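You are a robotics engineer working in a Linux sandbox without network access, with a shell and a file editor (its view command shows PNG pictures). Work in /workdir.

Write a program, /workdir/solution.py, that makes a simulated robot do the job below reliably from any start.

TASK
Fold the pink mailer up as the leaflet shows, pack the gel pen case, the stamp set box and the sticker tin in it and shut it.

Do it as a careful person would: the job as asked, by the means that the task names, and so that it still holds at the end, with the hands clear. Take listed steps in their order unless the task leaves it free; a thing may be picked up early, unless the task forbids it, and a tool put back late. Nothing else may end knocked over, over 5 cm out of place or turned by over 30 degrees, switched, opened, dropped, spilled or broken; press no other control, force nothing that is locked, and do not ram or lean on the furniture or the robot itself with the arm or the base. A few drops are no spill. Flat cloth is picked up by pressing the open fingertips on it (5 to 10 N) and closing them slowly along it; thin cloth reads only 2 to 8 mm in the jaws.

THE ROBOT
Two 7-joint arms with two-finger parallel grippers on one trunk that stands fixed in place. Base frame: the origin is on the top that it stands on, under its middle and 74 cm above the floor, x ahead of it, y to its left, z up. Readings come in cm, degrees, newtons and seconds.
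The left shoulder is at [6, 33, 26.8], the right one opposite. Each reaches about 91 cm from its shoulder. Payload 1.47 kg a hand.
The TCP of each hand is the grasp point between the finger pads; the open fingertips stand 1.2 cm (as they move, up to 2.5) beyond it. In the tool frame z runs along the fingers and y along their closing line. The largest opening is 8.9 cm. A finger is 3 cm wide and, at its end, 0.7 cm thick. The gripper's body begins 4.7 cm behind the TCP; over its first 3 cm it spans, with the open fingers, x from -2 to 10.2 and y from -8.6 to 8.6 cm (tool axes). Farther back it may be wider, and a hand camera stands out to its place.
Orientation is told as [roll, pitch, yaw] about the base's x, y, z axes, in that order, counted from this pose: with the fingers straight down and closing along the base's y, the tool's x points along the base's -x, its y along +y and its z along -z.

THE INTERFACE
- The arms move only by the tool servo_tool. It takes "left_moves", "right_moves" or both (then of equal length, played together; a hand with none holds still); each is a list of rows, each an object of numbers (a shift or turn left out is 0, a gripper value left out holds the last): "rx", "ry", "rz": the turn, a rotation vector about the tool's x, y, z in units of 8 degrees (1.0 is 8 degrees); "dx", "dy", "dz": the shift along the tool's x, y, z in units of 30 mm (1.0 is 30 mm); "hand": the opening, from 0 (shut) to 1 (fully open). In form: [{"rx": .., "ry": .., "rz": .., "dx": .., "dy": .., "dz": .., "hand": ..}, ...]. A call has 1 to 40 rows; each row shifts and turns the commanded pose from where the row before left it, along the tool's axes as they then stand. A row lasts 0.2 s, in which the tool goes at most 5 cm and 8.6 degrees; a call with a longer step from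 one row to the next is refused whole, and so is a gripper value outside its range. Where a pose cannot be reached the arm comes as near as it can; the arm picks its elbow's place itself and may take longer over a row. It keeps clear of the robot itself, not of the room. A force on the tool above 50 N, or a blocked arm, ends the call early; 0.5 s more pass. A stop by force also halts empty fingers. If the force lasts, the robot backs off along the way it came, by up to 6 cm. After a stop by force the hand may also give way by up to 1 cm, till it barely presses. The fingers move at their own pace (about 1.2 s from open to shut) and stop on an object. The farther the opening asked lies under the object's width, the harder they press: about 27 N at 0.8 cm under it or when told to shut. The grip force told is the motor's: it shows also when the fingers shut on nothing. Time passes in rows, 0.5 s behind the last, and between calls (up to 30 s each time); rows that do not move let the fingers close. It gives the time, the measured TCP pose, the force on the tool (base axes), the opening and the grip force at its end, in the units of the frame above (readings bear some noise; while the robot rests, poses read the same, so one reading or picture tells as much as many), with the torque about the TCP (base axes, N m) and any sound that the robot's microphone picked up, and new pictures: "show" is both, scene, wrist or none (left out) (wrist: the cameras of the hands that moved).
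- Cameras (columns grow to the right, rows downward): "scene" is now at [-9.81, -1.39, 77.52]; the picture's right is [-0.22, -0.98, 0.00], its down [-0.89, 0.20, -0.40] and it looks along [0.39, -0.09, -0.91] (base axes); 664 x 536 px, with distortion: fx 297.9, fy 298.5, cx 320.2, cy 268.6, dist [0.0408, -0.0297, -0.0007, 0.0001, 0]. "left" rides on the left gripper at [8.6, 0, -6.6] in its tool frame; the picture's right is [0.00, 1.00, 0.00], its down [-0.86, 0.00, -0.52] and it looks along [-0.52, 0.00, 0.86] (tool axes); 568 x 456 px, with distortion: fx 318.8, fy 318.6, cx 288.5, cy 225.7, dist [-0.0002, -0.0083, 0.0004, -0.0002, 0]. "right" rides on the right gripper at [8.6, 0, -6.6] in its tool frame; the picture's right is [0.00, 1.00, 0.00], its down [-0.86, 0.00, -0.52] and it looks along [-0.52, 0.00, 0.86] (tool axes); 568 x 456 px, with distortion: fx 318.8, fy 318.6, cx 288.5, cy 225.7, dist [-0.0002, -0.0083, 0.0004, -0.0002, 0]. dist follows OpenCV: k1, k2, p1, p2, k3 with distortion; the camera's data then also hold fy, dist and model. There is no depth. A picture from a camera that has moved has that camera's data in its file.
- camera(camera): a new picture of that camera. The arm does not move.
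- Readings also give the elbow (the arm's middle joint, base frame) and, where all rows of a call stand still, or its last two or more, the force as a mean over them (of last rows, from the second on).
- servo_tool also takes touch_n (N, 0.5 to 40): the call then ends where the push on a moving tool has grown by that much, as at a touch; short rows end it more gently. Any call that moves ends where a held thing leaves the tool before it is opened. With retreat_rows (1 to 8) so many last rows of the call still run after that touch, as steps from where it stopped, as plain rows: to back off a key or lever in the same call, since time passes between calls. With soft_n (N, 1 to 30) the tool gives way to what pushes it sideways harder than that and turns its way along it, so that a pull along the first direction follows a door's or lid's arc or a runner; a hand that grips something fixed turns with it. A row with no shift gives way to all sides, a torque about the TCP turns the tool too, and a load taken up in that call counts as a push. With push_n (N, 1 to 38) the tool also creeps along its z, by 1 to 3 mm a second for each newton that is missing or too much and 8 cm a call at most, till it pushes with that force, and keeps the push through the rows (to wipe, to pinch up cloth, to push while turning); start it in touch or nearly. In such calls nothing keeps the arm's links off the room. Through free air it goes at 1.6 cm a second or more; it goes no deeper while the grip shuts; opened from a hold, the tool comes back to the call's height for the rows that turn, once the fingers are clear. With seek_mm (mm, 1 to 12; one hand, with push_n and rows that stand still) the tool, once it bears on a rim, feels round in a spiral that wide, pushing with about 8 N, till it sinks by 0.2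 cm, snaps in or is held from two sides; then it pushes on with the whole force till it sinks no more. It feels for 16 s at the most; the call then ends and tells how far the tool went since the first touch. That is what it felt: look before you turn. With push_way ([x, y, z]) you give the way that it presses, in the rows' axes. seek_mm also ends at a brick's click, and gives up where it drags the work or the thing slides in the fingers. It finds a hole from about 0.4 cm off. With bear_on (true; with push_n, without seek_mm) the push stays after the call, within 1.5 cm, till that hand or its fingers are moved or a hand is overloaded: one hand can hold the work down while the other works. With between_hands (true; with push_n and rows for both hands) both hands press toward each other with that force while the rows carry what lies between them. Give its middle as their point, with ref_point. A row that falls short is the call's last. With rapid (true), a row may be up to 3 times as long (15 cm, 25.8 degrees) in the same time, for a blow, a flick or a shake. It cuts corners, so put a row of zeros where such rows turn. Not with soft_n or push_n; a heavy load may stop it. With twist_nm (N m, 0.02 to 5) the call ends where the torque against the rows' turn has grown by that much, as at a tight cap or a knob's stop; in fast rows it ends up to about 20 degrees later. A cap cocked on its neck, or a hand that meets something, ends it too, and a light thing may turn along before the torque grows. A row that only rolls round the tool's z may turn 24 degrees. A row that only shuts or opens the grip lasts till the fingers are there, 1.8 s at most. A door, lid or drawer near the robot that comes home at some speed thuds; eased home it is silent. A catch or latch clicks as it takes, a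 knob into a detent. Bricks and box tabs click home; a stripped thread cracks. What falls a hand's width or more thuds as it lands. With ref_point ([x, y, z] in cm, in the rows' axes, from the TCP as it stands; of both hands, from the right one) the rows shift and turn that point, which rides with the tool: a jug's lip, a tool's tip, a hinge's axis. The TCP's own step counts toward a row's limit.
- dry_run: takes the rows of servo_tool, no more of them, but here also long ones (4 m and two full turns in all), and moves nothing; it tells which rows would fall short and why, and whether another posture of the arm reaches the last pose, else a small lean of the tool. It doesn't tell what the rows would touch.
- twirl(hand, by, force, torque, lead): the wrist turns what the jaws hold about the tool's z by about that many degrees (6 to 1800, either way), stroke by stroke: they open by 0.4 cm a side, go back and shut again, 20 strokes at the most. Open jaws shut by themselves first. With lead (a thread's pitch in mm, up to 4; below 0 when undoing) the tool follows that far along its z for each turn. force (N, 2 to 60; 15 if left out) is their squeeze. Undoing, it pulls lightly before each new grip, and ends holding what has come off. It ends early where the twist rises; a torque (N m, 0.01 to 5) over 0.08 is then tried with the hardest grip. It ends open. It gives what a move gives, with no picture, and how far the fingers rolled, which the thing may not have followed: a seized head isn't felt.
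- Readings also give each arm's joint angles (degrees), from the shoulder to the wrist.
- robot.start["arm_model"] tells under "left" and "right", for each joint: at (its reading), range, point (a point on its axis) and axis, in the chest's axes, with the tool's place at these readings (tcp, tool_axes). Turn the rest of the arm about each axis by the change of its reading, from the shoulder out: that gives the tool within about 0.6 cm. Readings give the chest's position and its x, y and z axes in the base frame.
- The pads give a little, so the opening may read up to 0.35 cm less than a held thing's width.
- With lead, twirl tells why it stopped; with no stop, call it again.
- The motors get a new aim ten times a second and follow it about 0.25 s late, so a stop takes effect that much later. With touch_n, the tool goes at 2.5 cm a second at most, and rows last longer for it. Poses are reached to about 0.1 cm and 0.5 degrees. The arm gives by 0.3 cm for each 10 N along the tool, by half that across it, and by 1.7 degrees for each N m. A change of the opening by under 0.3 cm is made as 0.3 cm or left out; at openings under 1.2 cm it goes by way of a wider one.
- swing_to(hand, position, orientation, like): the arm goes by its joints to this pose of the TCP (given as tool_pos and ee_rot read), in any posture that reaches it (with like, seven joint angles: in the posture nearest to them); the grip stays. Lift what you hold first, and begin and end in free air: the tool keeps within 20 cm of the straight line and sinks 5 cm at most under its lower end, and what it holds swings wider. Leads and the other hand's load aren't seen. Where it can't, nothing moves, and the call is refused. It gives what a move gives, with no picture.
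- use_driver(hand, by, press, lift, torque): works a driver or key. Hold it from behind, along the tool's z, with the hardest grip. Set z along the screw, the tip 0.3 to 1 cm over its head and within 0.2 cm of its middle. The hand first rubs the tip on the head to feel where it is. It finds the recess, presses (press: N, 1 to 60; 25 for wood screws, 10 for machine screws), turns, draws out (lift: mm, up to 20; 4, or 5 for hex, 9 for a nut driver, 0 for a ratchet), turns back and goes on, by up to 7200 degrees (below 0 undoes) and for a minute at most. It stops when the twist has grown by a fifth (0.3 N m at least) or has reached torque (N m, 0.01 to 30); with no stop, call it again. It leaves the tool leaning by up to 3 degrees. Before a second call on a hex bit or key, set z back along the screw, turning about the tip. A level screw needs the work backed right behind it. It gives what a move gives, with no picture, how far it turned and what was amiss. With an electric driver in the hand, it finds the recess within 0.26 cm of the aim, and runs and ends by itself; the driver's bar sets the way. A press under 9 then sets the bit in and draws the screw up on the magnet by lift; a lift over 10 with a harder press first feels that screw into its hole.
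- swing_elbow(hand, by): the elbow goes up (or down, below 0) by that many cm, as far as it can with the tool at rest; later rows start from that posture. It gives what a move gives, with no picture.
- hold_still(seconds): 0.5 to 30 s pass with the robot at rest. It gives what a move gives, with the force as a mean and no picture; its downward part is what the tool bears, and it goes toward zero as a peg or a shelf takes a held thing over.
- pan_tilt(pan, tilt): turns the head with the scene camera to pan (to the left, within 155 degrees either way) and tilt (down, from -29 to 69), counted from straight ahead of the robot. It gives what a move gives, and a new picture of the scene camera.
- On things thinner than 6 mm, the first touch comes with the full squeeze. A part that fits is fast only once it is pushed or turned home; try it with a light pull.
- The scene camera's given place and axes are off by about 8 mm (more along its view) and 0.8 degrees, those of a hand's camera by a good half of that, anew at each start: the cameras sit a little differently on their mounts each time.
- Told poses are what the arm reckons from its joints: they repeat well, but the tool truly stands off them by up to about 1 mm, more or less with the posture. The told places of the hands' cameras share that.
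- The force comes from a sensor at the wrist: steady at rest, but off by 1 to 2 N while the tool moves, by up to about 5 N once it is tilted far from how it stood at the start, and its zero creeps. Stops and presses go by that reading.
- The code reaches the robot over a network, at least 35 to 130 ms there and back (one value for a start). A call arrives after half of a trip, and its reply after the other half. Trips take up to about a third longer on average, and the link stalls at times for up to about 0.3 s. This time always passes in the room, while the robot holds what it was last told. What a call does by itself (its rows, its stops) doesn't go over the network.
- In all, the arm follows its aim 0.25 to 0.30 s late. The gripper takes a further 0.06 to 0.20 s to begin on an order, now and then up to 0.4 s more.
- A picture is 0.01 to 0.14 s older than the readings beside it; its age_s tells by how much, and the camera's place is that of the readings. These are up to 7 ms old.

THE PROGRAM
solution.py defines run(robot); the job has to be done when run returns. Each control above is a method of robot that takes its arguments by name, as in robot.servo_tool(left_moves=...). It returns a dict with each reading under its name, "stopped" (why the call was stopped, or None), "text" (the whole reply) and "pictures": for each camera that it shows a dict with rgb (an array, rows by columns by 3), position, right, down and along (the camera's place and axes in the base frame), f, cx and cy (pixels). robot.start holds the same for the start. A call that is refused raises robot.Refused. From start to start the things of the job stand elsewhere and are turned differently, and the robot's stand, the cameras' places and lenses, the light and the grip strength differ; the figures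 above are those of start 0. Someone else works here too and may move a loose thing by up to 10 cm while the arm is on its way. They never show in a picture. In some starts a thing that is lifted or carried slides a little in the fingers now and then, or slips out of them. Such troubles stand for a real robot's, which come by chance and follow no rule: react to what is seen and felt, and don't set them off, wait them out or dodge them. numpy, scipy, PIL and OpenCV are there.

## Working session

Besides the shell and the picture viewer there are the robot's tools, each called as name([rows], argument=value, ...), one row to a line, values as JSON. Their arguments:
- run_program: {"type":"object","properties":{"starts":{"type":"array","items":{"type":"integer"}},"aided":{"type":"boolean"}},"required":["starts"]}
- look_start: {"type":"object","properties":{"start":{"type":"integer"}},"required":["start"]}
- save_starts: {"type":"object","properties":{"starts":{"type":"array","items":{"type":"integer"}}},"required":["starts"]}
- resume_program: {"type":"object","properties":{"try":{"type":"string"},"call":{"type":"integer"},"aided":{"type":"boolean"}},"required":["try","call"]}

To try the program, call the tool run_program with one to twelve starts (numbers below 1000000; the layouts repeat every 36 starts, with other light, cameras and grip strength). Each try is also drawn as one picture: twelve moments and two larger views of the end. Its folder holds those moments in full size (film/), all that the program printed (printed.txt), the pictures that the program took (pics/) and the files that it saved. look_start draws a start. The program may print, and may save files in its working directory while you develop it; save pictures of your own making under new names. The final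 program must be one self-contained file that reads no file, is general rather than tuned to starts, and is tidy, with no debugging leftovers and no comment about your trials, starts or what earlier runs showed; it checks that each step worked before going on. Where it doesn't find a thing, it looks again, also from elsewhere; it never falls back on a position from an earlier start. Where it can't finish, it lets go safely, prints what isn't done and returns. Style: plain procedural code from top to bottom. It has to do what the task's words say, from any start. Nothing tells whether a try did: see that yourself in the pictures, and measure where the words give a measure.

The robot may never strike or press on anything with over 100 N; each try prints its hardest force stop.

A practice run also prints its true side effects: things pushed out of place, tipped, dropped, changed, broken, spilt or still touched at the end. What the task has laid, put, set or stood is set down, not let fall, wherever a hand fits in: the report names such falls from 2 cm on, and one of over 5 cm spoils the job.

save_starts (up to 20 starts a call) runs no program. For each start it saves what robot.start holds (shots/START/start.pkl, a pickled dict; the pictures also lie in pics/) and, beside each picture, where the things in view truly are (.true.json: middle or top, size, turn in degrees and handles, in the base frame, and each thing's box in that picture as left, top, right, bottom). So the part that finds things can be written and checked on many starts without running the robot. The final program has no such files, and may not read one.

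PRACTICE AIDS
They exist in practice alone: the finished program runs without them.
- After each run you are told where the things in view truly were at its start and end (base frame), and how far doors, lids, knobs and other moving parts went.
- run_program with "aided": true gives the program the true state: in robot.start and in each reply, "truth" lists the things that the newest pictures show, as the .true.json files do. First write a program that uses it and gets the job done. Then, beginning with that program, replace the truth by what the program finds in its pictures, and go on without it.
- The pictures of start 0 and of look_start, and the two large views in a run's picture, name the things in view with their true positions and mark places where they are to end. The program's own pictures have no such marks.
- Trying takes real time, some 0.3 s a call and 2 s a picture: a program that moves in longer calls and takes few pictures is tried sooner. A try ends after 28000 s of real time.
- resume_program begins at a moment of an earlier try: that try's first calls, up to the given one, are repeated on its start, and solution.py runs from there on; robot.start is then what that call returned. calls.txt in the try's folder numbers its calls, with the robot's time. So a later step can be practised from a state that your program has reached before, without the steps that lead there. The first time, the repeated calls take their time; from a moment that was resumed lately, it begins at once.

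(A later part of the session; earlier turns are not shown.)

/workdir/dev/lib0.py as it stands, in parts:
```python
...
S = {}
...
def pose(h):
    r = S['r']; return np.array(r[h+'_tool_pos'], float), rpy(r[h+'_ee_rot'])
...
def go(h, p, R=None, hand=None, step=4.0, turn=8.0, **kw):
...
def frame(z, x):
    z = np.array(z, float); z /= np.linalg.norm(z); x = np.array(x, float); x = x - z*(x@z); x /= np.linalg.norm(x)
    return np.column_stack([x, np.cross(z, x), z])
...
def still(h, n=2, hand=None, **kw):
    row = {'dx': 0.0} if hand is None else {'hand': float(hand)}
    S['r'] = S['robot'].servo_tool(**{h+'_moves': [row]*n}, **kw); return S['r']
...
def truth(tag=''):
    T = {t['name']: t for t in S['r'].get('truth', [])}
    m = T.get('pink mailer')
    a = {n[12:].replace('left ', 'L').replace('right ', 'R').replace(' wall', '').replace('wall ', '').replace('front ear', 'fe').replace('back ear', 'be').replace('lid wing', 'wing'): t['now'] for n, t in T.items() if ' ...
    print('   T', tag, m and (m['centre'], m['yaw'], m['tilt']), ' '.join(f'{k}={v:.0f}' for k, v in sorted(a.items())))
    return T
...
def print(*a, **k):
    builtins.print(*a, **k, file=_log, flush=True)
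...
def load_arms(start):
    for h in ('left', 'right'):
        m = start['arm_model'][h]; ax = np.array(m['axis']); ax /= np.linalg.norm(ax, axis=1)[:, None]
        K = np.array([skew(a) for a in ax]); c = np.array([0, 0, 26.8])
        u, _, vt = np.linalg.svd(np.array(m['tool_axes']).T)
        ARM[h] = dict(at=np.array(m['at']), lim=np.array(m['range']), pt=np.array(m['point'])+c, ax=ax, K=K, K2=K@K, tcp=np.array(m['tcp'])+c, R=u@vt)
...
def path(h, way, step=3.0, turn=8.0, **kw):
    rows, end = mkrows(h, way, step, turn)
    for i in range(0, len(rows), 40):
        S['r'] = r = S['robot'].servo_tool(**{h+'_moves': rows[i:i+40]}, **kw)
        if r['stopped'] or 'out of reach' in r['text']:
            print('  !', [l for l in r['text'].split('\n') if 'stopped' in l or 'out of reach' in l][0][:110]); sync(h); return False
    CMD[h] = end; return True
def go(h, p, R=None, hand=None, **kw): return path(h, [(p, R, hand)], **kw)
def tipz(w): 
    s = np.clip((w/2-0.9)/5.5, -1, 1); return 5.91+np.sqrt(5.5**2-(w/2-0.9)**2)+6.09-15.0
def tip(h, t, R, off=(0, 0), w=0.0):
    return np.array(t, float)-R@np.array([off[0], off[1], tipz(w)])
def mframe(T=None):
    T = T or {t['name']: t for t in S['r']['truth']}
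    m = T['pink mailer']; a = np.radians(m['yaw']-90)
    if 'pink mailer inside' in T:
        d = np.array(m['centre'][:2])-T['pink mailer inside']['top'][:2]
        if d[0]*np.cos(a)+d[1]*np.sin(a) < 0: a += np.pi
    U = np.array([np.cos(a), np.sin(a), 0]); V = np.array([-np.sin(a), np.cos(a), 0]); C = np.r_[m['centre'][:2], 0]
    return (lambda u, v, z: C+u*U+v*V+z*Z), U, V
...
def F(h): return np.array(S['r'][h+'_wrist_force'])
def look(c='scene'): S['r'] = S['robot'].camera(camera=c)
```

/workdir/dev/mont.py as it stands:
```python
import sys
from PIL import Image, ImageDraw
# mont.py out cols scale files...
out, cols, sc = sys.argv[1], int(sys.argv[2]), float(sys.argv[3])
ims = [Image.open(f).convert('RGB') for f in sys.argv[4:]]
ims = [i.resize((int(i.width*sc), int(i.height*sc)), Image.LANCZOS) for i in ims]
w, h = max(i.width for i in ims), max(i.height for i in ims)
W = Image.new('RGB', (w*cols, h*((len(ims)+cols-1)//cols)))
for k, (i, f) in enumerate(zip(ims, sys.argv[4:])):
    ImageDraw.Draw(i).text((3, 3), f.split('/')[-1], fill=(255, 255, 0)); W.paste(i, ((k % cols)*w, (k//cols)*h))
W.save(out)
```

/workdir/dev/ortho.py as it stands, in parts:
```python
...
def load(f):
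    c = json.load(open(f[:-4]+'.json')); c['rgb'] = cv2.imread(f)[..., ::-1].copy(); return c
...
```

```bash
cd /workdir; d=$(ls -d runs/* | tail -1); cat $d/log.txt | cut -c1-260; python3 dev/mont.py v/a.png 2 1 $(ls $d/pics/*scene.png | tail -4)
```

```text
q [ 54.  10.  -0. 126.  38.  29. 107.]
left swing [ 34.94 -12.85  14.17] at [34.92, -12.87, 14.11] [0.0, -26.7, -96.2] None [51.2, 10.2, 3.2, 126.4, 37.9, 28.2, 106.8]
q [ 10.  -3.   1. 135.   0.  48. 107.]
right swing [ 47.3  -25.29  14.43] at [47.3, -25.3, 14.4] [0.1, 0.0, 83.8] None [19.8, -2.8, -9.3, 134.9, -0.5, 48.0, 107.1]
held t 15.2 | l [35.01, -12.9, 3.11] [0.1, -26.7, -96.1] F[-1.8, 1.8, 7.5] w0.0 | r [47.3, -25.3, 14.42] [0.1, 0.0, 83.9] F[-0.1, 0.5, 0.5] w8.88 None
 t 19.9 | l [35.01, -12.91, 3.11] [0.1, -26.7, -96.1] F[-1.8, 1.7, 7.4] w0.0 | r [47.28, -25.32, 2.48] [0.1, -0.1, 83.9] F[-0.1, 0.0, 0.1] w0.0 None
  ! stopped in row 10 (right hand): the force on the tool changed by as much as was asked; the commanded pose now 
touch t 22.4 | l [35.01, -12.9, 3.14] [0.1, -26.6, -96.1] F[-0.3, 0.2, 1.3] w0.0 | r [46.61, -25.2, 2.66] [0.1, -0.1, 83.9] F[-0.7, 0.1, 3.2] w0.0 stopped in row 10 (right hand): the force on the tool changed by as much as was asked; the commanded pose now lie
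   T  ([34.3, -18.9, 0.2], 83.0, 0) Lfe=0 Louter=0 Ltop=-0 Rbe=0 Rfe=0 Rinner=-0 Router=0 Rtop=-0 Rwing=0 back=0 front=-0
r0 6.451093850569665
0 t 23.2 | l [35.01, -12.9, 3.14] [0.1, -26.6, -96.1] F[-0.2, 0.0, 1.2] w0.0 | r [46.6, -25.2, 2.63] [0.0, -0.1, 83.9] F[-0.3, -0.2, 5.9] w0.0 None
   T  ([34.3, -18.9, 0.2], 83.0, 0) Lfe=0 Louter=0 Ltop=-0 Rbe=0 Rfe=0 Rinner=-0 Router=0 Rtop=-0 Rwing=0 back=0 front=-0
5 t 24.1 | l [35.01, -12.9, 3.14] [0.1, -26.6, -96.1] F[-0.2, 0.0, 1.1] w0.0 | r [46.49, -25.22, 2.79] [0.1, 0.0, 83.9] F[0.0, 0.1, -0.2] w0.0 None
   T  ([34.3, -18.9, 0.2], 83.0, 0) Lfe=0 Louter=0 Ltop=-0 Rbe=0 Rfe=0 Rinner=-0 Router=0 Rtop=-0 Rwing=0 back=0 front=-0
10 t 24.8 | l [35.02, -12.9, 3.14] [0.1, -26.6, -96.1] F[-0.2, 0.1, 1.4] w0.0 | r [46.41, -25.22, 3.24] [0.1, 0.0, 83.9] F[0.0, 0.4, -0.2] w0.0 None
   T  ([34.3, -18.9, 0.2], 83.0, 0) Lfe=0 Louter=0 Ltop=-0 Rbe=0 Rfe=0 Rinner=-0 Router=0 Rtop=-0 Rwing=0 back=0 front=-0
20 t 25.8 | l [35.02, -12.9, 3.14] [0.1, -26.6, -96.1] F[-0.3, 0.0, 1.5] w0.0 | r [46.13, -25.19, 4.12] [0.1, -0.1, 83.9] F[-0.1, 0.3, -0.4] w0.0 None
   T  ([34.3, -18.9, 0.2], 83.0, 0) Lfe=0 Louter=0 Ltop=-0 Rbe=0 Rfe=0 Rinner=-0 Router=0 Rtop=-0 Rwing=0 back=0 front=0
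30 t 26.8 | l [35.02, -12.91, 3.14] [0.1, -26.6, -96.1] F[-0.1, 0.0, 1.3] w0.0 | r [45.71, -25.21, 4.84] [0.0, -0.1, 83.9] F[0.0, 0.4, 0.0] w0.0 None
   T  ([34.3, -18.9, 0.2], 83.0, 0) Lfe=0 Louter=0 Ltop=-0 Rbe=0 Rfe=0 Rinner=-0 Router=0 Rtop=-0 Rwing=0 back=0 front=0
45 t 27.9 | l [35.02, -12.91, 3.14] [0.1, -26.6, -96.1] F[0.0, -0.1, 1.2] w0.0 | r [44.71, -25.04, 5.96] [0.0, -0.1, 83.9] F[0.0, 0.1, -0.2] w0.0 None
   T  ([34.3, -18.9, 0.2], 83.0, 0) Lfe=0 Louter=0 Ltop=-0 Rbe=0 Rfe=0 Rinner=-0 Router=0 Rtop=-0 Rwing=0 back=0 front=0
60 t 29.3 | l [35.02, -12.91, 3.14] [0.1, -26.6, -96.1] F[0.0, 0.0, 1.3] w0.0 | r [43.39, -24.95, 6.72] [0.1, 0.0, 83.9] F[0.0, 0.1, -0.2] w0.0 None
   T  ([34.3, -18.9, 0.2], 83.0, 0) Lfe=0 Louter=0 Ltop=-0 Rbe=0 Rfe=0 Rinner=-0 Router=0 Rtop=-0 Rwing=0 back=0 front=0
75 t 30.7 | l [35.02, -12.91, 3.14] [0.1, -26.6, -96.1] F[-0.1, -0.1, 1.4] w0.0 | r [41.85, -24.72, 7.24] [0.0, -0.1, 83.9] F[-0.1, 0.0, 0.1] w0.0 None
   T  ([34.3, -18.9, 0.2], 83.0, 0) Lfe=0 Linner=-0 Louter=0 Ltop=-0 Rbe=0 Rfe=0 Rinner=-0 Router=0 Rtop=-0 back=0 front=0
   T  ([34.3, -18.9, 0.2], 83.0, 0) Lfe=0 Linner=-0 Louter=0 Ltop=-0 Rbe=0 Rfe=0 Rinner=-0 Router=0 Rtop=-0 back=0 front=0
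 t 32.5 | l [35.02, -12.9, 3.14] [0.1, -26.6, -96.1] F[-0.1, -0.2, 1.2] w0.0 | r [47.76, -25.4, 7.27] [0.1, 0.0, 83.9] F[-0.3, 0.2, 0.3] w0.0 None
   T  ([34.3, -18.9, 0.2], 83.0, 0) Lfe=0 Louter=0 Rbe=0 Rfe=0 Rinner=-0 Router=0 Rtop=-0 Rwing=0 back=0 front=0 lid=-0
   T  ([34.3, -18.9, 0.2], 83.0, 0) Lfe=0 Louter=0 Rbe=0 Rfe=0 Rinner=-0 Router=0 Rtop=-0 Rwing=0 back=0 front=0 lid=-0
   T  ([34.3, -18.9, 0.2], 83.0, 0) Lfe=0 Louter=-0 Rbe=0 Rfe=0 Rinner=-0 Router=0 Rtop=-0 Rwing=0 back=0 front=0 lid=-0
```

View /workdir/v/a.png

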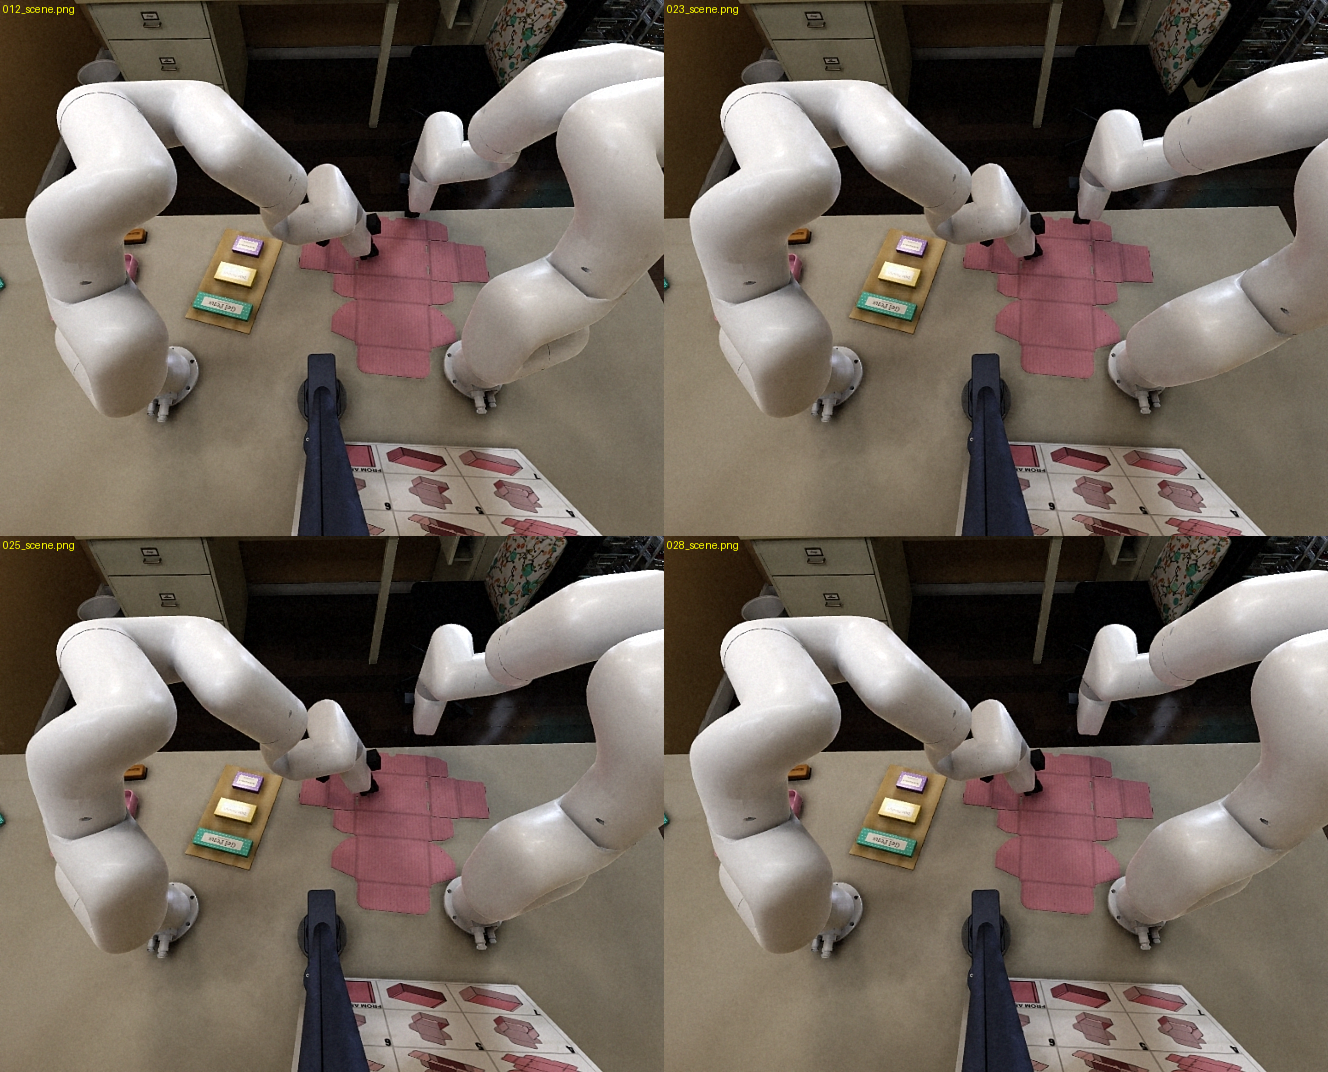

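```bash
cd /workdir/dev && cat ../runs/008_start1/calls.txt | head -12; python3 - <<'EOF'
import pickle
s=pickle.load(open('../shots/0/start.pkl','rb'))
open('lib0.py','a').write('''
AM0 = %r
def begin(robot):
    S['robot'] = robot; S['r'] = robot.start
    load_arms(robot.start if 'arm_model' in robot.start else {'arm_model': AM0})
def fixed_frame(c, yaw):
    a = np.radians(yaw); U = np.array([np.cos(a), np.sin(a), 0]); V = np.array([-np.sin(a), np.cos(a), 0]); C = np.r_[c, 0]
    return (lambda u, v, z: C+u*U+v*V+z*Z), U, V
def rp(h, M, U, V, tag=''):
    p, R = pose(h); t = p+R[:, 2]*tipz(S['r'][h+'_gripper_width'])-M(0, 0, 0); f = F(h)
    print(tag, f'tip {t@U:.2f} {t@V:.2f} {t[2]:.2f}  F {f@U:.1f} {f@V:.1f} {f[2]:.1f}', 'other', S['r'][('left' if h == 'right' else 'right')+'_wrist_force'], *[l for l in S['r']['text'].split('\\n') if 'sound' in l or 'hear' in l])
''' % s['arm_model'])
EOF
cat > e4.py <<'EOF'
def run(robot):
    begin(robot); M, U, V = fixed_frame([34.3, -18.9], -6.2)
    RR = frame(-Z, -V)
    rp('right', M, U, V)
    for u in np.arange(13.3, 12.65, -0.1):
        go('right', tip('right', M(u, -5, 0.0), RR)); rp('right', M, U, V, round(u, 2))
    for z in [0.2, 0.5, 1.0]:
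        go('right', tip('right', M(12.7, -5, z), RR), step=0.2); rp('right', M, U, V, z); truth()
    # side face of the fingers
    RR = frame(-Z, U)
    go('right', tip('right', M(14.4, -5, 2), RR)); go('right', tip('right', M(14.4, -5, 0.04), RR), step=0.7)
    for u in np.arange(14.1, 13.45, -0.1):
        go('right', tip('right', M(u, -5, 0.04), RR)); rp('right', M, U, V, round(u, 2))
    for z in [0.2, 0.5, 1.0]:
        go('right', tip('right', M(13.5, -5, z), RR), step=0.2); rp('right', M, U, V, z); truth()
EOF
cat lib0.py e4.py > ../solution.py
```

```text
1 6.0 s swing_to
2 11.6 s swing_to
3 13.0 s servo_tool
4 13.8 s servo_tool
5 15.2 s servo_tool
6 17.1 s servo_tool
7 18.5 s servo_tool
8 19.9 s servo_tool
9 19.9 s camera
10 22.4 s servo_tool
11 23.2 s servo_tool
12 24.1 s servo_tool
```

resume_program(try="008_start1", call=9, aided=true)

```text
start 1: the program ran to its end; ended at 39 s after 22 calls; force stops 0; side effects: order box is still touched; picture: runs/009_start1/film.png
truly, at the start (base frame, cm): pink mailer middle [34.3, -18.9, 0.2], turned 84.0 degrees; gel pen case middle [21.3, 22.8, 1.4], turned 74.0 degrees; pink mailer inside top [33.9, -18.9, 0.3], turned 84.0 degrees; stamp set box middle [29.5, 20.4, 1.5], turned 74.0 degrees; sticker tin middle [37.6, 18.1, 1.4], turned 74.0 degrees; pink mailer front wall middle [43.3, -19.9, 0.2], turned to 0.0 degrees (shut 90.0, open 0.0); order board middle [29.5, 20.4, 0.3], turned 74.0 degrees; pink mailer right front ear middle [44.5, -8.2, 0.2], turned to -0.0 degrees (shut 90.0, open 0.0); pink mailer left front ear middle [41.9, -31.6, 0.2], turned to -0.0 degrees (shut 90.0, open 0.0); pink mailer right inner wall middle [36.6, 1.2, 0.2], turned to 0.0 degrees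 (shut 90.0, open 0.0); pink mailer right outer wall middle [35.8, -6.0, 0.2], turned to -0.0 degrees (shut 90.0, open 0.0); pink mailer left outer wall middle [32.8, -31.8, 0.2], turned to -0.0 degrees (shut 90.0, open 0.0); pink mailer right wall top middle [36.2, -2.4, 0.2], turned to 0.0 degrees (shut 90.0, open 0.0); pink mailer back wall middle [25.2, -17.9, 0.2], turned to -0.0 degrees (shut 90.0, open 0.0); pink mailer left wall top middle [32.4, -35.4, 0.2], turned to 0.0 degrees (shut 90.0, open 0.0); pink mailer right back ear middle [26.7, -6.2, 0.2], turned to 0.0 degrees (shut 90.0, open 0.0)
truly, at the end (base frame, cm): pink mailer middle [34.2, -18.9, 0.2], turned 83.0 degrees; gel pen case middle [21.3, 22.8, 1.4], turned 74.0 degrees; pink mailer inside top [33.8, -18.9, 0.3], turned 83.0 degrees; stamp set box middle [29.5, 20.4, 1.5], turned 74.0 degrees; sticker tin middle [37.6, 18.1, 1.4], turned 74.0 degrees; pink mailer front wall middle [43.2, -20.1, 0.2], turned to 0.7 degrees (shut 90.0, open 0.0); pink mailer right outer wall middle [35.8, -6.1, 0.2], turned to 0.0 degrees (shut 90.0, open 0.0); pink mailer left front ear middle [41.6, -31.8, 0.2], turned to -0.0 degrees (shut 90.0, open 0.0); pink mailer right wall top middle [36.3, -2.4, 0.2], turned to -0.0 degrees (shut 90.0, open 0.0); pink mailer right front ear middle [44.6, -8.3, 0.2], turned to 0.0 degrees (shut 90.0, open 0.0); pink mailer right back ear middle [26.8, -6.1, 0.2], turned to 0.0 degrees (shut 90.0, open 0.0); pink mailer back wall middle [25.1, -17.8, 0.2], turned to 0.0 degrees (shut 90.0, open 0.0); pink mailer right inner wall middle [36.7, 1.2, 0.2], turned to -0.0 degrees (shut 90.0, open 0.0); pink mailer left outer wall middle [32.6, -31.8, 0.2], turned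 to -0.0 degrees (shut 90.0, open 0.0); pink mailer left wall top middle [32.1, -35.4, 0.2], turned to -0.0 degrees (shut 90.0, open 0.0); pink mailer right lid wing middle [17.6, -5.8, 0.2], turned to 0.0 degrees (shut 90.0, open 0.0)
truly, parts that move: pink mailer front wall turns from 90 (shut) to 0 (open) degrees: 0 at the start, 0 to 1.3 on the way, 0.7 at the end; pink mailer right front ear turns from 90 (shut) to 0 (open) degrees: -0 at the start, -0 to -0 on the way, 0 at the end; pink mailer left front ear turns from 90 (shut) to 0 (open) degrees: -0 at the start, -0 to -0 on the way, -0 at the end; pink mailer right inner wall turns from 90 (shut) to 0 (open) degrees: 0 at the start, 0 to 0 on the way, -0 at the end; pink mailer right outer wall turns from 90 (shut) to 0 (open) degrees: -0 at the start, -0 to -0 on the way, 0 at the end; pink mailer left outer wall turns from 90 (shut) to 0 (open) degrees: -0 at the start, -0 to -0 on the way, -0 at the end; pink mailer right wall top turns from 90 (shut) to 0 (open) degrees: 0 at the start, 0 to 0 on the way, -0 at the end; pink mailer back wall turns from 90 (shut) to 0 (open) degrees: -0 at the start, -0 to -0 on the way, 0 at the end
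```

```bash
cd /workdir; d=$(ls -d runs/* | tail -1); cat $d/log.txt | cut -c1-200
```

```text
 tip 13.60 -4.97 0.08  F -0.1 -0.1 0.1 other [-1.8, 1.7, 7.5]
13.3 tip 13.31 -5.02 -0.01  F 0.3 -0.1 0.6 other [-1.8, 1.7, 7.4]
13.2 tip 13.20 -5.00 -0.01  F -0.0 0.2 0.0 other [-1.7, 1.7, 7.5]
13.1 tip 13.10 -5.01 0.02  F -0.0 0.4 0.1 other [-1.7, 1.6, 7.4]
13.0 tip 13.06 -5.03 0.02  F 1.1 0.3 -0.1 other [-1.8, 1.6, 7.4]
12.9 tip 13.05 -5.03 0.03  F 2.3 -1.1 -0.3 other [-1.7, 1.7, 7.4]
12.8 tip 13.00 -5.03 0.05  F 3.7 -1.2 0.2 other [-1.6, 1.5, 7.4]
12.7 tip 12.84 -5.07 0.01  F 3.6 -1.3 0.1 other [-1.8, 1.6, 7.7]
0.2 tip 12.83 -5.04 0.18  F 3.0 -1.0 -0.7 other [-1.9, 1.5, 7.8]
   T  ([34.2, -18.9, 0.2], 83.0, 0) Lfe=-0 Louter=-0 Ltop=-0 Rbe=0 Rfe=0 Rinner=-0 Router=0 Rtop=-0 Rwing=0 back=0 front=1
0.5 tip 12.69 -4.96 0.49  F 0.1 0.3 0.1 other [-1.9, 1.6, 7.7]
   T  ([34.2, -18.9, 0.2], 83.0, 0) Lfe=-0 Louter=-0 Ltop=-0 Rbe=0 Rfe=0 Rinner=-0 Router=0 Rtop=-0 Rwing=0 back=0 front=1
1.0 tip 12.71 -4.95 0.98  F -0.4 0.5 0.2 other [-1.9, 1.5, 7.7]
   T  ([34.2, -18.9, 0.2], 83.0, 0) Lfe=-0 Louter=-0 Ltop=-0 Rbe=0 Rfe=0 Rinner=-0 Router=0 Rtop=-0 Rwing=0 back=0 front=1
14.1 tip 14.09 -4.94 0.08  F -0.2 0.4 0.0 other [-1.9, 1.4, 7.7]
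14.0 tip 13.98 -4.94 0.06  F -0.1 0.3 0.0 other [-1.9, 1.4, 7.7]
13.9 tip 13.88 -4.95 0.07  F -0.0 0.2 0.1 other [-1.8, 1.3, 7.7]
13.8 tip 13.78 -4.96 0.07  F 0.1 0.3 0.0 other [-1.9, 1.4, 7.6]
13.7 tip 13.68 -4.98 0.07  F 0.1 0.3 0.1 other [-1.8, 1.4, 7.6]
13.6 tip 13.59 -5.00 0.09  F 0.1 0.5 0.0 other [-1.7, 1.3, 7.5]
13.5 tip 13.46 -4.98 0.08  F -0.0 0.3 0.0 other [-1.7, 1.3, 7.7]
0.2 tip 13.48 -4.98 0.20  F 0.3 0.2 -0.1 other [-1.8, 1.3, 7.5]
   T  ([34.2, -18.9, 0.2], 83.0, 0) Lfe=-0 Louter=-0 Ltop=-0 Rbe=0 Rfe=0 Rinner=-0 Router=0 Rtop=-0 Rwing=0 back=0 front=1
0.5 tip 13.48 -5.00 0.55  F -0.1 0.3 0.2 other [-1.7, 1.2, 7.5]
   T  ([34.2, -18.9, 0.2], 83.0, 0) Lfe=-0 Louter=-0 Ltop=-0 Rbe=0 Rfe=0 Rinner=-0 Router=0 Rtop=-0 Rwing=0 back=0 front=1
1.0 tip 13.53 -4.98 1.09  F 0.1 0.8 0.3 other [-1.8, 1.4, 7.9]
   T  ([34.2, -18.9, 0.2], 83.0, 0) Lfe=-0 Louter=-0 Ltop=-0 Rbe=0 Rfe=0 Rinner=-0 Router=0 Rtop=-0 Rwing=0 back=0 front=1
```

```bash
cd /workdir/dev && cat > e5.py <<'EOF'
def run(robot):
    begin(robot); M, U, V = fixed_frame([34.3, -18.9], -6.2)
    RL = frame(-Z-0.5*V, V)
    go('left', tip('left', M(0, 5, 4), RL), RL, hand=1); still('left', 1, hand=1)
    go('left', tip('left', M(-0.5, 3, 1.0-0.8), RL, w=8.9), RL, step=1)
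    RR = frame(-Z-0.09*U, -V); sy = np.sign(RR[:, 1]@U)
    T = lambda u, z: tip('right', M(u, -4.5, z), RR, off=(0, sy*4.45), w=8.9)
    go('right', tip('right', M(13.6, -5, 3), RR), RR, hand=1); still('right', 1, hand=1)
    go('right', T(12.9, 1)); go('right', T(12.9, 0.07), step=0.5); rp('right', M, U, V)
    for u in [12.4, 12.2, 12.0]:
        go('right', T(u, 0.07)); rp('right', M, U, V, round(u, 2))
    r0 = 12.0-5.75
    for a in [2, 5, 10, 20, 30]:
        t = np.radians(a); go('right', T(5.75+r0*np.cos(t), 0.07+r0*np.sin(t)), step=0.3); rp('right', M, U, V, a); truth()
    look(); truth()
EOF
cat lib0.py e5.py > ../solution.py
```

```text
(no output)
```

resume_program(try="008_start1", call=9, aided=true)

```text
start 1: the program ran to its end; ended at 36 s after 16 calls; force stops 0; side effects: order box is still touched; picture: runs/010_start1/film.png
truly, at the start (base frame, cm): pink mailer middle [34.3, -18.9, 0.2], turned 84.0 degrees; gel pen case middle [21.3, 22.8, 1.4], turned 74.0 degrees; pink mailer inside top [33.9, -18.9, 0.3], turned 84.0 degrees; stamp set box middle [29.5, 20.4, 1.5], turned 74.0 degrees; sticker tin middle [37.6, 18.1, 1.4], turned 74.0 degrees; pink mailer front wall middle [43.3, -19.9, 0.2], turned to 0.0 degrees (shut 90.0, open 0.0); order board middle [29.5, 20.4, 0.3], turned 74.0 degrees; pink mailer right front ear middle [44.5, -8.2, 0.2], turned to -0.0 degrees (shut 90.0, open 0.0); pink mailer left front ear middle [41.9, -31.6, 0.2], turned to -0.0 degrees (shut 90.0, open 0.0); pink mailer right inner wall middle [36.6, 1.2, 0.2], turned to 0.0 degrees (shut 90.0, open 0.0); pink mailer right outer wall middle [35.8, -6.0, 0.2], turned to -0.0 degrees (shut 90.0, open 0.0); pink mailer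 left outer wall middle [32.8, -31.8, 0.2], turned to -0.0 degrees (shut 90.0, open 0.0); pink mailer right wall top middle [36.2, -2.4, 0.2], turned to 0.0 degrees (shut 90.0, open 0.0); pink mailer back wall middle [25.2, -17.9, 0.2], turned to -0.0 degrees (shut 90.0, open 0.0); pink mailer left wall top middle [32.4, -35.4, 0.2], turned to 0.0 degrees (shut 90.0, open 0.0); pink mailer right back ear middle [26.7, -6.2, 0.2], turned to 0.0 degrees (shut 90.0, open 0.0)
truly, at the end (base frame, cm): pink mailer middle [34.4, -19.3, 0.2], turned 83.0 degrees; gel pen case middle [21.3, 22.8, 1.4], turned 74.0 degrees; pink mailer inside top [34.0, -19.2, 0.3], turned 83.0 degrees; stamp set box middle [29.5, 20.4, 1.5], turned 74.0 degrees; sticker tin middle [37.6, 18.1, 1.4], turned 74.0 degrees; pink mailer front wall middle [43.4, -20.3, 0.2], turned to 0.0 degrees (shut 90.0, open 0.0); pink mailer right outer wall middle [35.9, -6.4, 0.2], turned to 0.0 degrees (shut 90.0, open 0.0); pink mailer left front ear middle [41.9, -32.0, 0.2], turned to -0.0 degrees (shut 90.0, open 0.0); pink mailer back wall middle [25.3, -18.2, 0.2], turned to 0.0 degrees (shut 90.0, open 0.0); pink mailer right back ear middle [26.9, -6.5, 0.2], turned to 0.0 degrees (shut 90.0, open 0.0); pink mailer left outer wall middle [32.9, -32.1, 0.2], turned to 0.2 degrees (shut 90.0, open 0.0); pink mailer right front ear middle [44.7, -8.6, 0.2], turned to 0.0 degrees (shut 90.0, open 0.0); pink mailer right wall top middle [36.3, -2.7, 0.2], turned to -0.0 degrees (shut 90.0, open 0.0); pink mailer left wall top middle [32.5, -35.8, 0.2], turned to -0.0 degrees (shut 90.0, open 0.0); pink mailer right inner wall middle [36.7, 0.9, 0.2], turned to -0.0 degrees (shut 90.0, open 0.0);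 pink mailer left back ear middle [24.1, -30.0, 0.2], turned to 0.1 degrees (shut 90.0, open 0.0)
truly, parts that move: pink mailer front wall turns from 90 (shut) to 0 (open) degrees: 0 at the start, 0 to 0.1 on the way, 0 at the end; pink mailer right front ear turns from 90 (shut) to 0 (open) degrees: -0 at the start, -0 to -0 on the way, 0 at the end; pink mailer left front ear turns from 90 (shut) to 0 (open) degrees: -0 at the start, -0 to -0 on the way, -0 at the end; pink mailer right inner wall turns from 90 (shut) to 0 (open) degrees: 0 at the start, 0 to 0 on the way, -0 at the end; pink mailer right outer wall turns from 90 (shut) to 0 (open) degrees: -0 at the start, -0 to -0 on the way, 0 at the end; pink mailer left outer wall turns from 90 (shut) to 0 (open) degrees: -0 at the start, -0 to 0.2 on the way, 0.2 at the end; pink mailer right wall top turns from 90 (shut) to 0 (open) degrees: 0 at the start, 0 to 0 on the way, -0 at the end; pink mailer back wall turns from 90 (shut) to 0 (open) degrees: -0 at the start, -0 to -0 on the way, 0 at the end
```

```bash
cd /workdir; d=$(ls -d runs/* | tail -1); cat $d/log.txt | cut -c1-200
```

```text
 tip 8.50 -4.49 0.46  F 0.3 0.4 0.2 other [-1.2, 6.5, 18.3]
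12.4 tip 8.07 -4.45 0.50  F 1.0 -0.3 0.3 other [-1.2, 6.4, 18.1]
12.2 tip 7.91 -4.46 0.63  F 0.7 -0.6 4.2 other [-1.2, 6.5, 18.4]
12.0 tip 7.81 -4.46 0.64  F 1.8 -0.3 3.9 other [-1.2, 6.3, 18.2]
2 tip 7.60 -4.45 0.67  F 1.0 0.5 1.8 other [-1.2, 6.3, 18.2]
   T  ([34.4, -19.2, 0.2], 83.0, 0) Lfe=0 Linner=-0 Louter=0 Ltop=-0 Rbe=0 Rfe=0 Rinner=-0 Router=0 Rtop=-0 back=0 front=0
5 tip 7.50 -4.51 0.93  F -0.1 0.5 0.0 other [-1.2, 6.3, 18.2]
   T  ([34.4, -19.2, 0.2], 83.0, 0) Lfe=0 Linner=-0 Louter=0 Ltop=-0 Rbe=0 Rfe=0 Rinner=-0 Router=0 Rtop=-0 back=0 front=0
10 tip 7.50 -4.47 1.57  F -0.0 0.3 0.4 other [-1.2, 6.1, 18.0]
   T  ([34.4, -19.3, 0.2], 83.0, 0) Lfe=0 Linner=-0 Louter=0 Ltop=-0 Rbe=0 Rfe=0 Rinner=-0 Router=0 Rtop=-0 back=0 front=0
20 tip 7.23 -4.51 2.57  F 0.4 0.3 -0.2 other [-1.1, 6.0, 18.0]
   T  ([34.4, -19.3, 0.2], 83.0, 0) Lbe=0 Lfe=0 Louter=0 Ltop=-0 Rbe=0 Rfe=0 Rinner=-0 Router=0 Rtop=-0 back=0 front=0
30 tip 6.79 -4.46 3.62  F -0.1 0.5 0.0 other [-1.0, 5.9, 18.0]
   T  ([34.4, -19.3, 0.2], 83.0, 0) Lbe=0 Lfe=-0 Louter=0 Ltop=-0 Rbe=0 Rfe=0 Rinner=-0 Router=0 Rtop=-0 back=0 front=0
   T  ([34.4, -19.3, 0.2], 83.0, 0) Lbe=0 Lfe=-0 Louter=0 Ltop=-0 Rbe=0 Rfe=0 Rinner=-0 Router=0 Rtop=-0 back=0 front=0
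```

```bash
cd /workdir/dev && cat > e6.py <<'EOF'
def ang(n):
    return next((t['now'] for t in S['r']['truth'] if t['name'] == 'pink mailer '+n), None)
def run(robot):
    begin(robot); M, U, V = fixed_frame([34.3, -18.9], -6.2)
    RL = frame(-Z-0.5*V, V)
    go('right', tip('right', M(16, -5, 5), frame(-Z, -V)))
    path('left', [(tip('left', M(0, 5, 4), RL), RL), (tip('left', M(-3.5, 4, 2), RL), RL)])
    path('left', [(tip('left', M(-3.5, 4, 0.45), RL), RL), (tip('left', M(1.0, 4, 0.45), RL), RL)], step=0.8); rp('left', M, U, V); truth()
    M, U, V = mframe()
    RR = frame(-Z-0.8*U, -V)
    T = lambda u, z: tip('right', M(u, -4.5, z), RR)
    path('right', [(T(15.5, 4), RR), (T(14, -1.8), RR), (T(11, -1.8), RR)]); rp('right', M, U, V); look(); truth()
    def at(a, r=5.0):
        t = np.radians(a); n = np.array([np.sin(t), -np.cos(t)])
        e = np.array([5.75, 0.15])+r*np.array([np.cos(t), np.sin(t)])+n*0.7
        return T(*e)
    last = -12
    for a in [10, 30, 60, 90, 110, 130]:
        path('right', [(at(x), RR) for x in np.linspace(last, a, int((a-last)/12)+2)]); rp('right', M, U, V, f'{a} front={ang("front wall")}')
        last = max(-12, a-60) if a > 30 else -12
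        path('right', [(at(x), RR) for x in np.linspace(a, last, 5)]); rp('right', M, U, V, f'   back to {last} front={ang("front wall")}')
    look(); truth()
    S['r'] = robot.hold_still(seconds=5); truth()
EOF
cat lib0.py e6.py > ../solution.py
```

```text
(no output)
```

resume_program(try="008_start1", call=9, aided=true)

```text
start 1: the program ran to its end; ended at 54 s after 19 calls; force stops 3, the hardest at 68 N; side effects: order box is still touched; picture: runs/011_start1/film.png
truly, at the start (base frame, cm): pink mailer middle [34.3, -18.9, 0.2], turned 84.0 degrees; gel pen case middle [21.3, 22.8, 1.4], turned 74.0 degrees; pink mailer inside top [33.9, -18.9, 0.3], turned 84.0 degrees; stamp set box middle [29.5, 20.4, 1.5], turned 74.0 degrees; sticker tin middle [37.6, 18.1, 1.4], turned 74.0 degrees; pink mailer front wall middle [43.3, -19.9, 0.2], turned to 0.0 degrees (shut 90.0, open 0.0); order board middle [29.5, 20.4, 0.3], turned 74.0 degrees; pink mailer right front ear middle [44.5, -8.2, 0.2], turned to -0.0 degrees (shut 90.0, open 0.0); pink mailer left front ear middle [41.9, -31.6, 0.2], turned to -0.0 degrees (shut 90.0, open 0.0); pink mailer right inner wall middle [36.6, 1.2, 0.2], turned to 0.0 degrees (shut 90.0, open 0.0); pink mailer right outer wall middle [35.8, -6.0, 0.2], turned to -0.0 degrees (shut 90.0, open 0.0); pink mailer left outer wall middle [32.8, -31.8, 0.2], turned to -0.0 degrees (shut 90.0, open 0.0); pink mailer right wall top middle [36.2, -2.4, 0.2], turned to 0.0 degrees (shut 90.0, open 0.0); pink mailer back wall middle [25.2, -17.9, 0.2], turned to -0.0 degrees (shut 90.0, open 0.0); pink mailer left wall top middle [32.4, -35.4, 0.2], turned to 0.0 degrees (shut 90.0, open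 0.0); pink mailer right back ear middle [26.7, -6.2, 0.2], turned to 0.0 degrees (shut 90.0, open 0.0)
truly, at the end (base frame, cm): pink mailer middle [36.8, -19.9, 0.2], turned 83.0 degrees; gel pen case middle [21.3, 22.8, 1.4], turned 74.0 degrees; pink mailer inside top [36.4, -19.8, 0.3], turned 83.0 degrees; stamp set box middle [29.5, 20.4, 1.5], turned 74.0 degrees; sticker tin middle [37.6, 18.1, 1.4], turned 74.0 degrees; pink mailer front wall middle [45.8, -21.1, 0.2], turned to -0.1 degrees (shut 90.0, open 0.0); pink mailer right outer wall middle [38.5, -7.0, 0.2], turned to 0.0 degrees (shut 90.0, open 0.0); pink mailer back wall middle [27.8, -18.7, 0.2], turned to 0.0 degrees (shut 90.0, open 0.0); pink mailer left front ear middle [44.2, -32.8, 0.2], turned to 0.2 degrees (shut 90.0, open 0.0); pink mailer right back ear middle [29.5, -7.0, 0.2], turned to 0.1 degrees (shut 90.0, open 0.0); pink mailer right wall top middle [39.0, -3.4, 0.2], turned to -0.0 degrees (shut 90.0, open 0.0); pink mailer right front ear middle [47.3, -9.3, 0.2], turned to 0.0 degrees (shut 90.0, open 0.0); pink mailer left outer wall middle [35.2, -32.7, 0.2], turned to 0.1 degrees (shut 90.0, open 0.0); pink mailer right inner wall middle [39.5, 0.2, 0.2], turned to -0.0 degrees (shut 90.0, open 0.0); pink mailer left wall top middle [34.7, -36.4, 0.2], turned to -0.1 degrees (shut 90.0, open 0.0); pink mailer right lid wing middle [20.4, -6.7, 0.2], turned to 0.0 degrees (shut 90.0, open 0.0)
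truly, parts that move: pink mailer front wall turns from 90 (shut) to 0 (open) degrees: 0 at the start, -0.7 to 0.2 on the way, -0.1 at the end; pink mailer right front ear turns from 90 (shut) to 0 (open) degrees: -0 at the start, -0 to -0 on the way, 0 at the end; pink mailer left front ear turns from 90 (shut) to 0 (open) degrees: -0 at the start, -0 to 0.2 on the way, 0.2 at the end; pink mailer right inner wall turns from 90 (shut) to 0 (open) degrees: 0 at the start, 0 to 0 on the way, -0 at the end; pink mailer right outer wall turns from 90 (shut) to 0 (open) degrees: -0 at the start, -0 to -0 on the way, 0 at the end; pink mailer left outer wall turns from 90 (shut) to 0 (open) degrees: -0 at the start, -0 to 0.2 on the way, 0.1 at the end; pink mailer right wall top turns from 90 (shut) to 0 (open) degrees: 0 at the start, 0 to 0 on the way, -0 at the end; pink mailer back wall turns from 90 (shut) to 0 (open) degrees: -0 at the start, -0 to 0.1 on the way, 0 at the end
```

```bash
cd /workdir; d=$(ls -d runs/* | tail -1); cat $d/log.txt | cut -c1-200; python3 dev/mont.py v/a.png 2 1 $(ls $d/pics/*scene.png | tail -2)
```

```text
 tip 0.70 3.71 0.91  F -6.1 0.8 15.6 other [0.0, 0.3, -0.1]
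   T  ([36.8, -19.9, 0.2], 82.0, 0) Lfe=-0 Louter=0 Rbe=0 Rfe=0 Rinner=-0 Router=0 Rtop=-0 Rwing=0 back=0 front=0 lid=-0
  ! stopped in row 9 (right hand): the force on the tool passed its limit at 51 N (the readings are from after the
 tip 13.58 -4.43 -1.78  F 2.1 0.7 -1.3 other [-0.3, 0.9, 2.5]
   T  ([36.8, -19.8, 0.2], 82.0, 0) Lfe=-0 Louter=0 Rbe=0 Rfe=0 Rinner=-0 Router=0 Rtop=-0 Rwing=0 back=-0 front=0 lid=0
  ! stopped in row 3 (right hand): the force on the tool passed its limit at 68 N (the readings are from after the
10 front=0.2 tip 13.58 -4.41 -1.44  F 2.6 1.0 0.2 other [-0.1, -0.3, 1.2]
   back to -12 front=-0.0 tip 12.75 -4.46 -0.11  F 31.0 2.3 17.3 other [-0.2, -0.1, 0.4]
  ! stopped in row 5 (right hand): the force on the tool passed its limit at 51 N (the readings are from after the
30 front=-0.1 tip 12.56 -4.47 0.31  F 0.1 -0.2 2.6 other [-0.2, -0.4, 0.3]
   back to -12 front=-0.7 tip 11.01 -4.46 0.33  F -7.9 -3.3 46.9 other [-0.4, -0.3, 0.4]
60 front=-0.2 tip 8.73 -4.43 4.00  F 0.1 0.3 0.2 other [-0.1, -0.5, 0.3]
   back to 0 front=-0.5 tip 11.08 -4.50 0.40  F -3.6 -1.7 25.4 other [-0.2, -0.3, 0.3]
90 front=-0.1 tip 6.40 -4.45 5.17  F 0.1 -0.1 0.7 other [-0.1, -0.5, 0.1]
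   back to 30 front=-0.1 tip 10.42 -4.49 1.99  F 0.1 0.2 0.3 other [-0.2, -0.4, 0.2]
110 front=-0.1 tip 4.58 -4.45 5.04  F 0.2 0.4 0.3 other [0.0, -0.6, 0.3]
   back to 50 front=-0.1 tip 9.41 -4.52 3.46  F 0.2 0.2 0.3 other [-0.2, -0.5, 0.1]
130 front=-0.1 tip 2.97 -4.43 4.41  F 0.0 0.4 0.2 other [-0.1, -0.4, 0.3]
   back to 70 front=-0.1 tip 8.05 -4.47 4.56  F 0.2 0.2 -0.1 other [-0.1, -0.5, 0.0]
   T  ([36.8, -19.9, 0.2], 83.0, 0) Lfe=0 Louter=0 Ltop=-0 Rbe=0 Rfe=0 Rinner=-0 Router=0 Rtop=-0 Rwing=0 back=0 front=-0
   T  ([36.8, -19.9, 0.2], 83.0, 0) Lfe=0 Louter=0 Ltop=-0 Rbe=0 Rfe=0 Rinner=-0 Router=0 Rtop=-0 Rwing=0 back=0 front=-0
```

View /workdir/v/a.png

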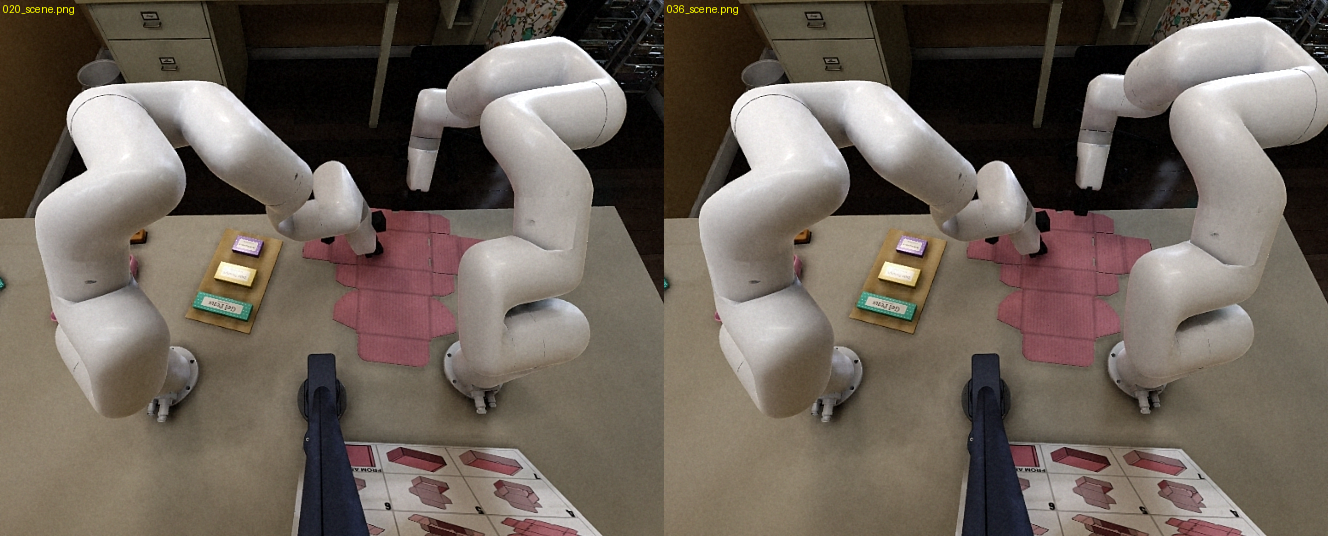

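save_starts(starts=[37,73,109,145,181])

```text
shots/37: start.pkl, pics/000_scene.true.json, pics/000_right.true.json, pics/000_left.true.json
shots/73: start.pkl, pics/000_scene.true.json, pics/000_right.true.json, pics/000_left.true.json
shots/109: start.pkl, pics/000_scene.true.json, pics/000_right.true.json, pics/000_left.true.json
shots/145: start.pkl, pics/000_scene.true.json, pics/000_right.true.json, pics/000_left.true.json
shots/181: start.pkl, pics/000_scene.true.json, pics/000_right.true.json, pics/000_left.true.json
```

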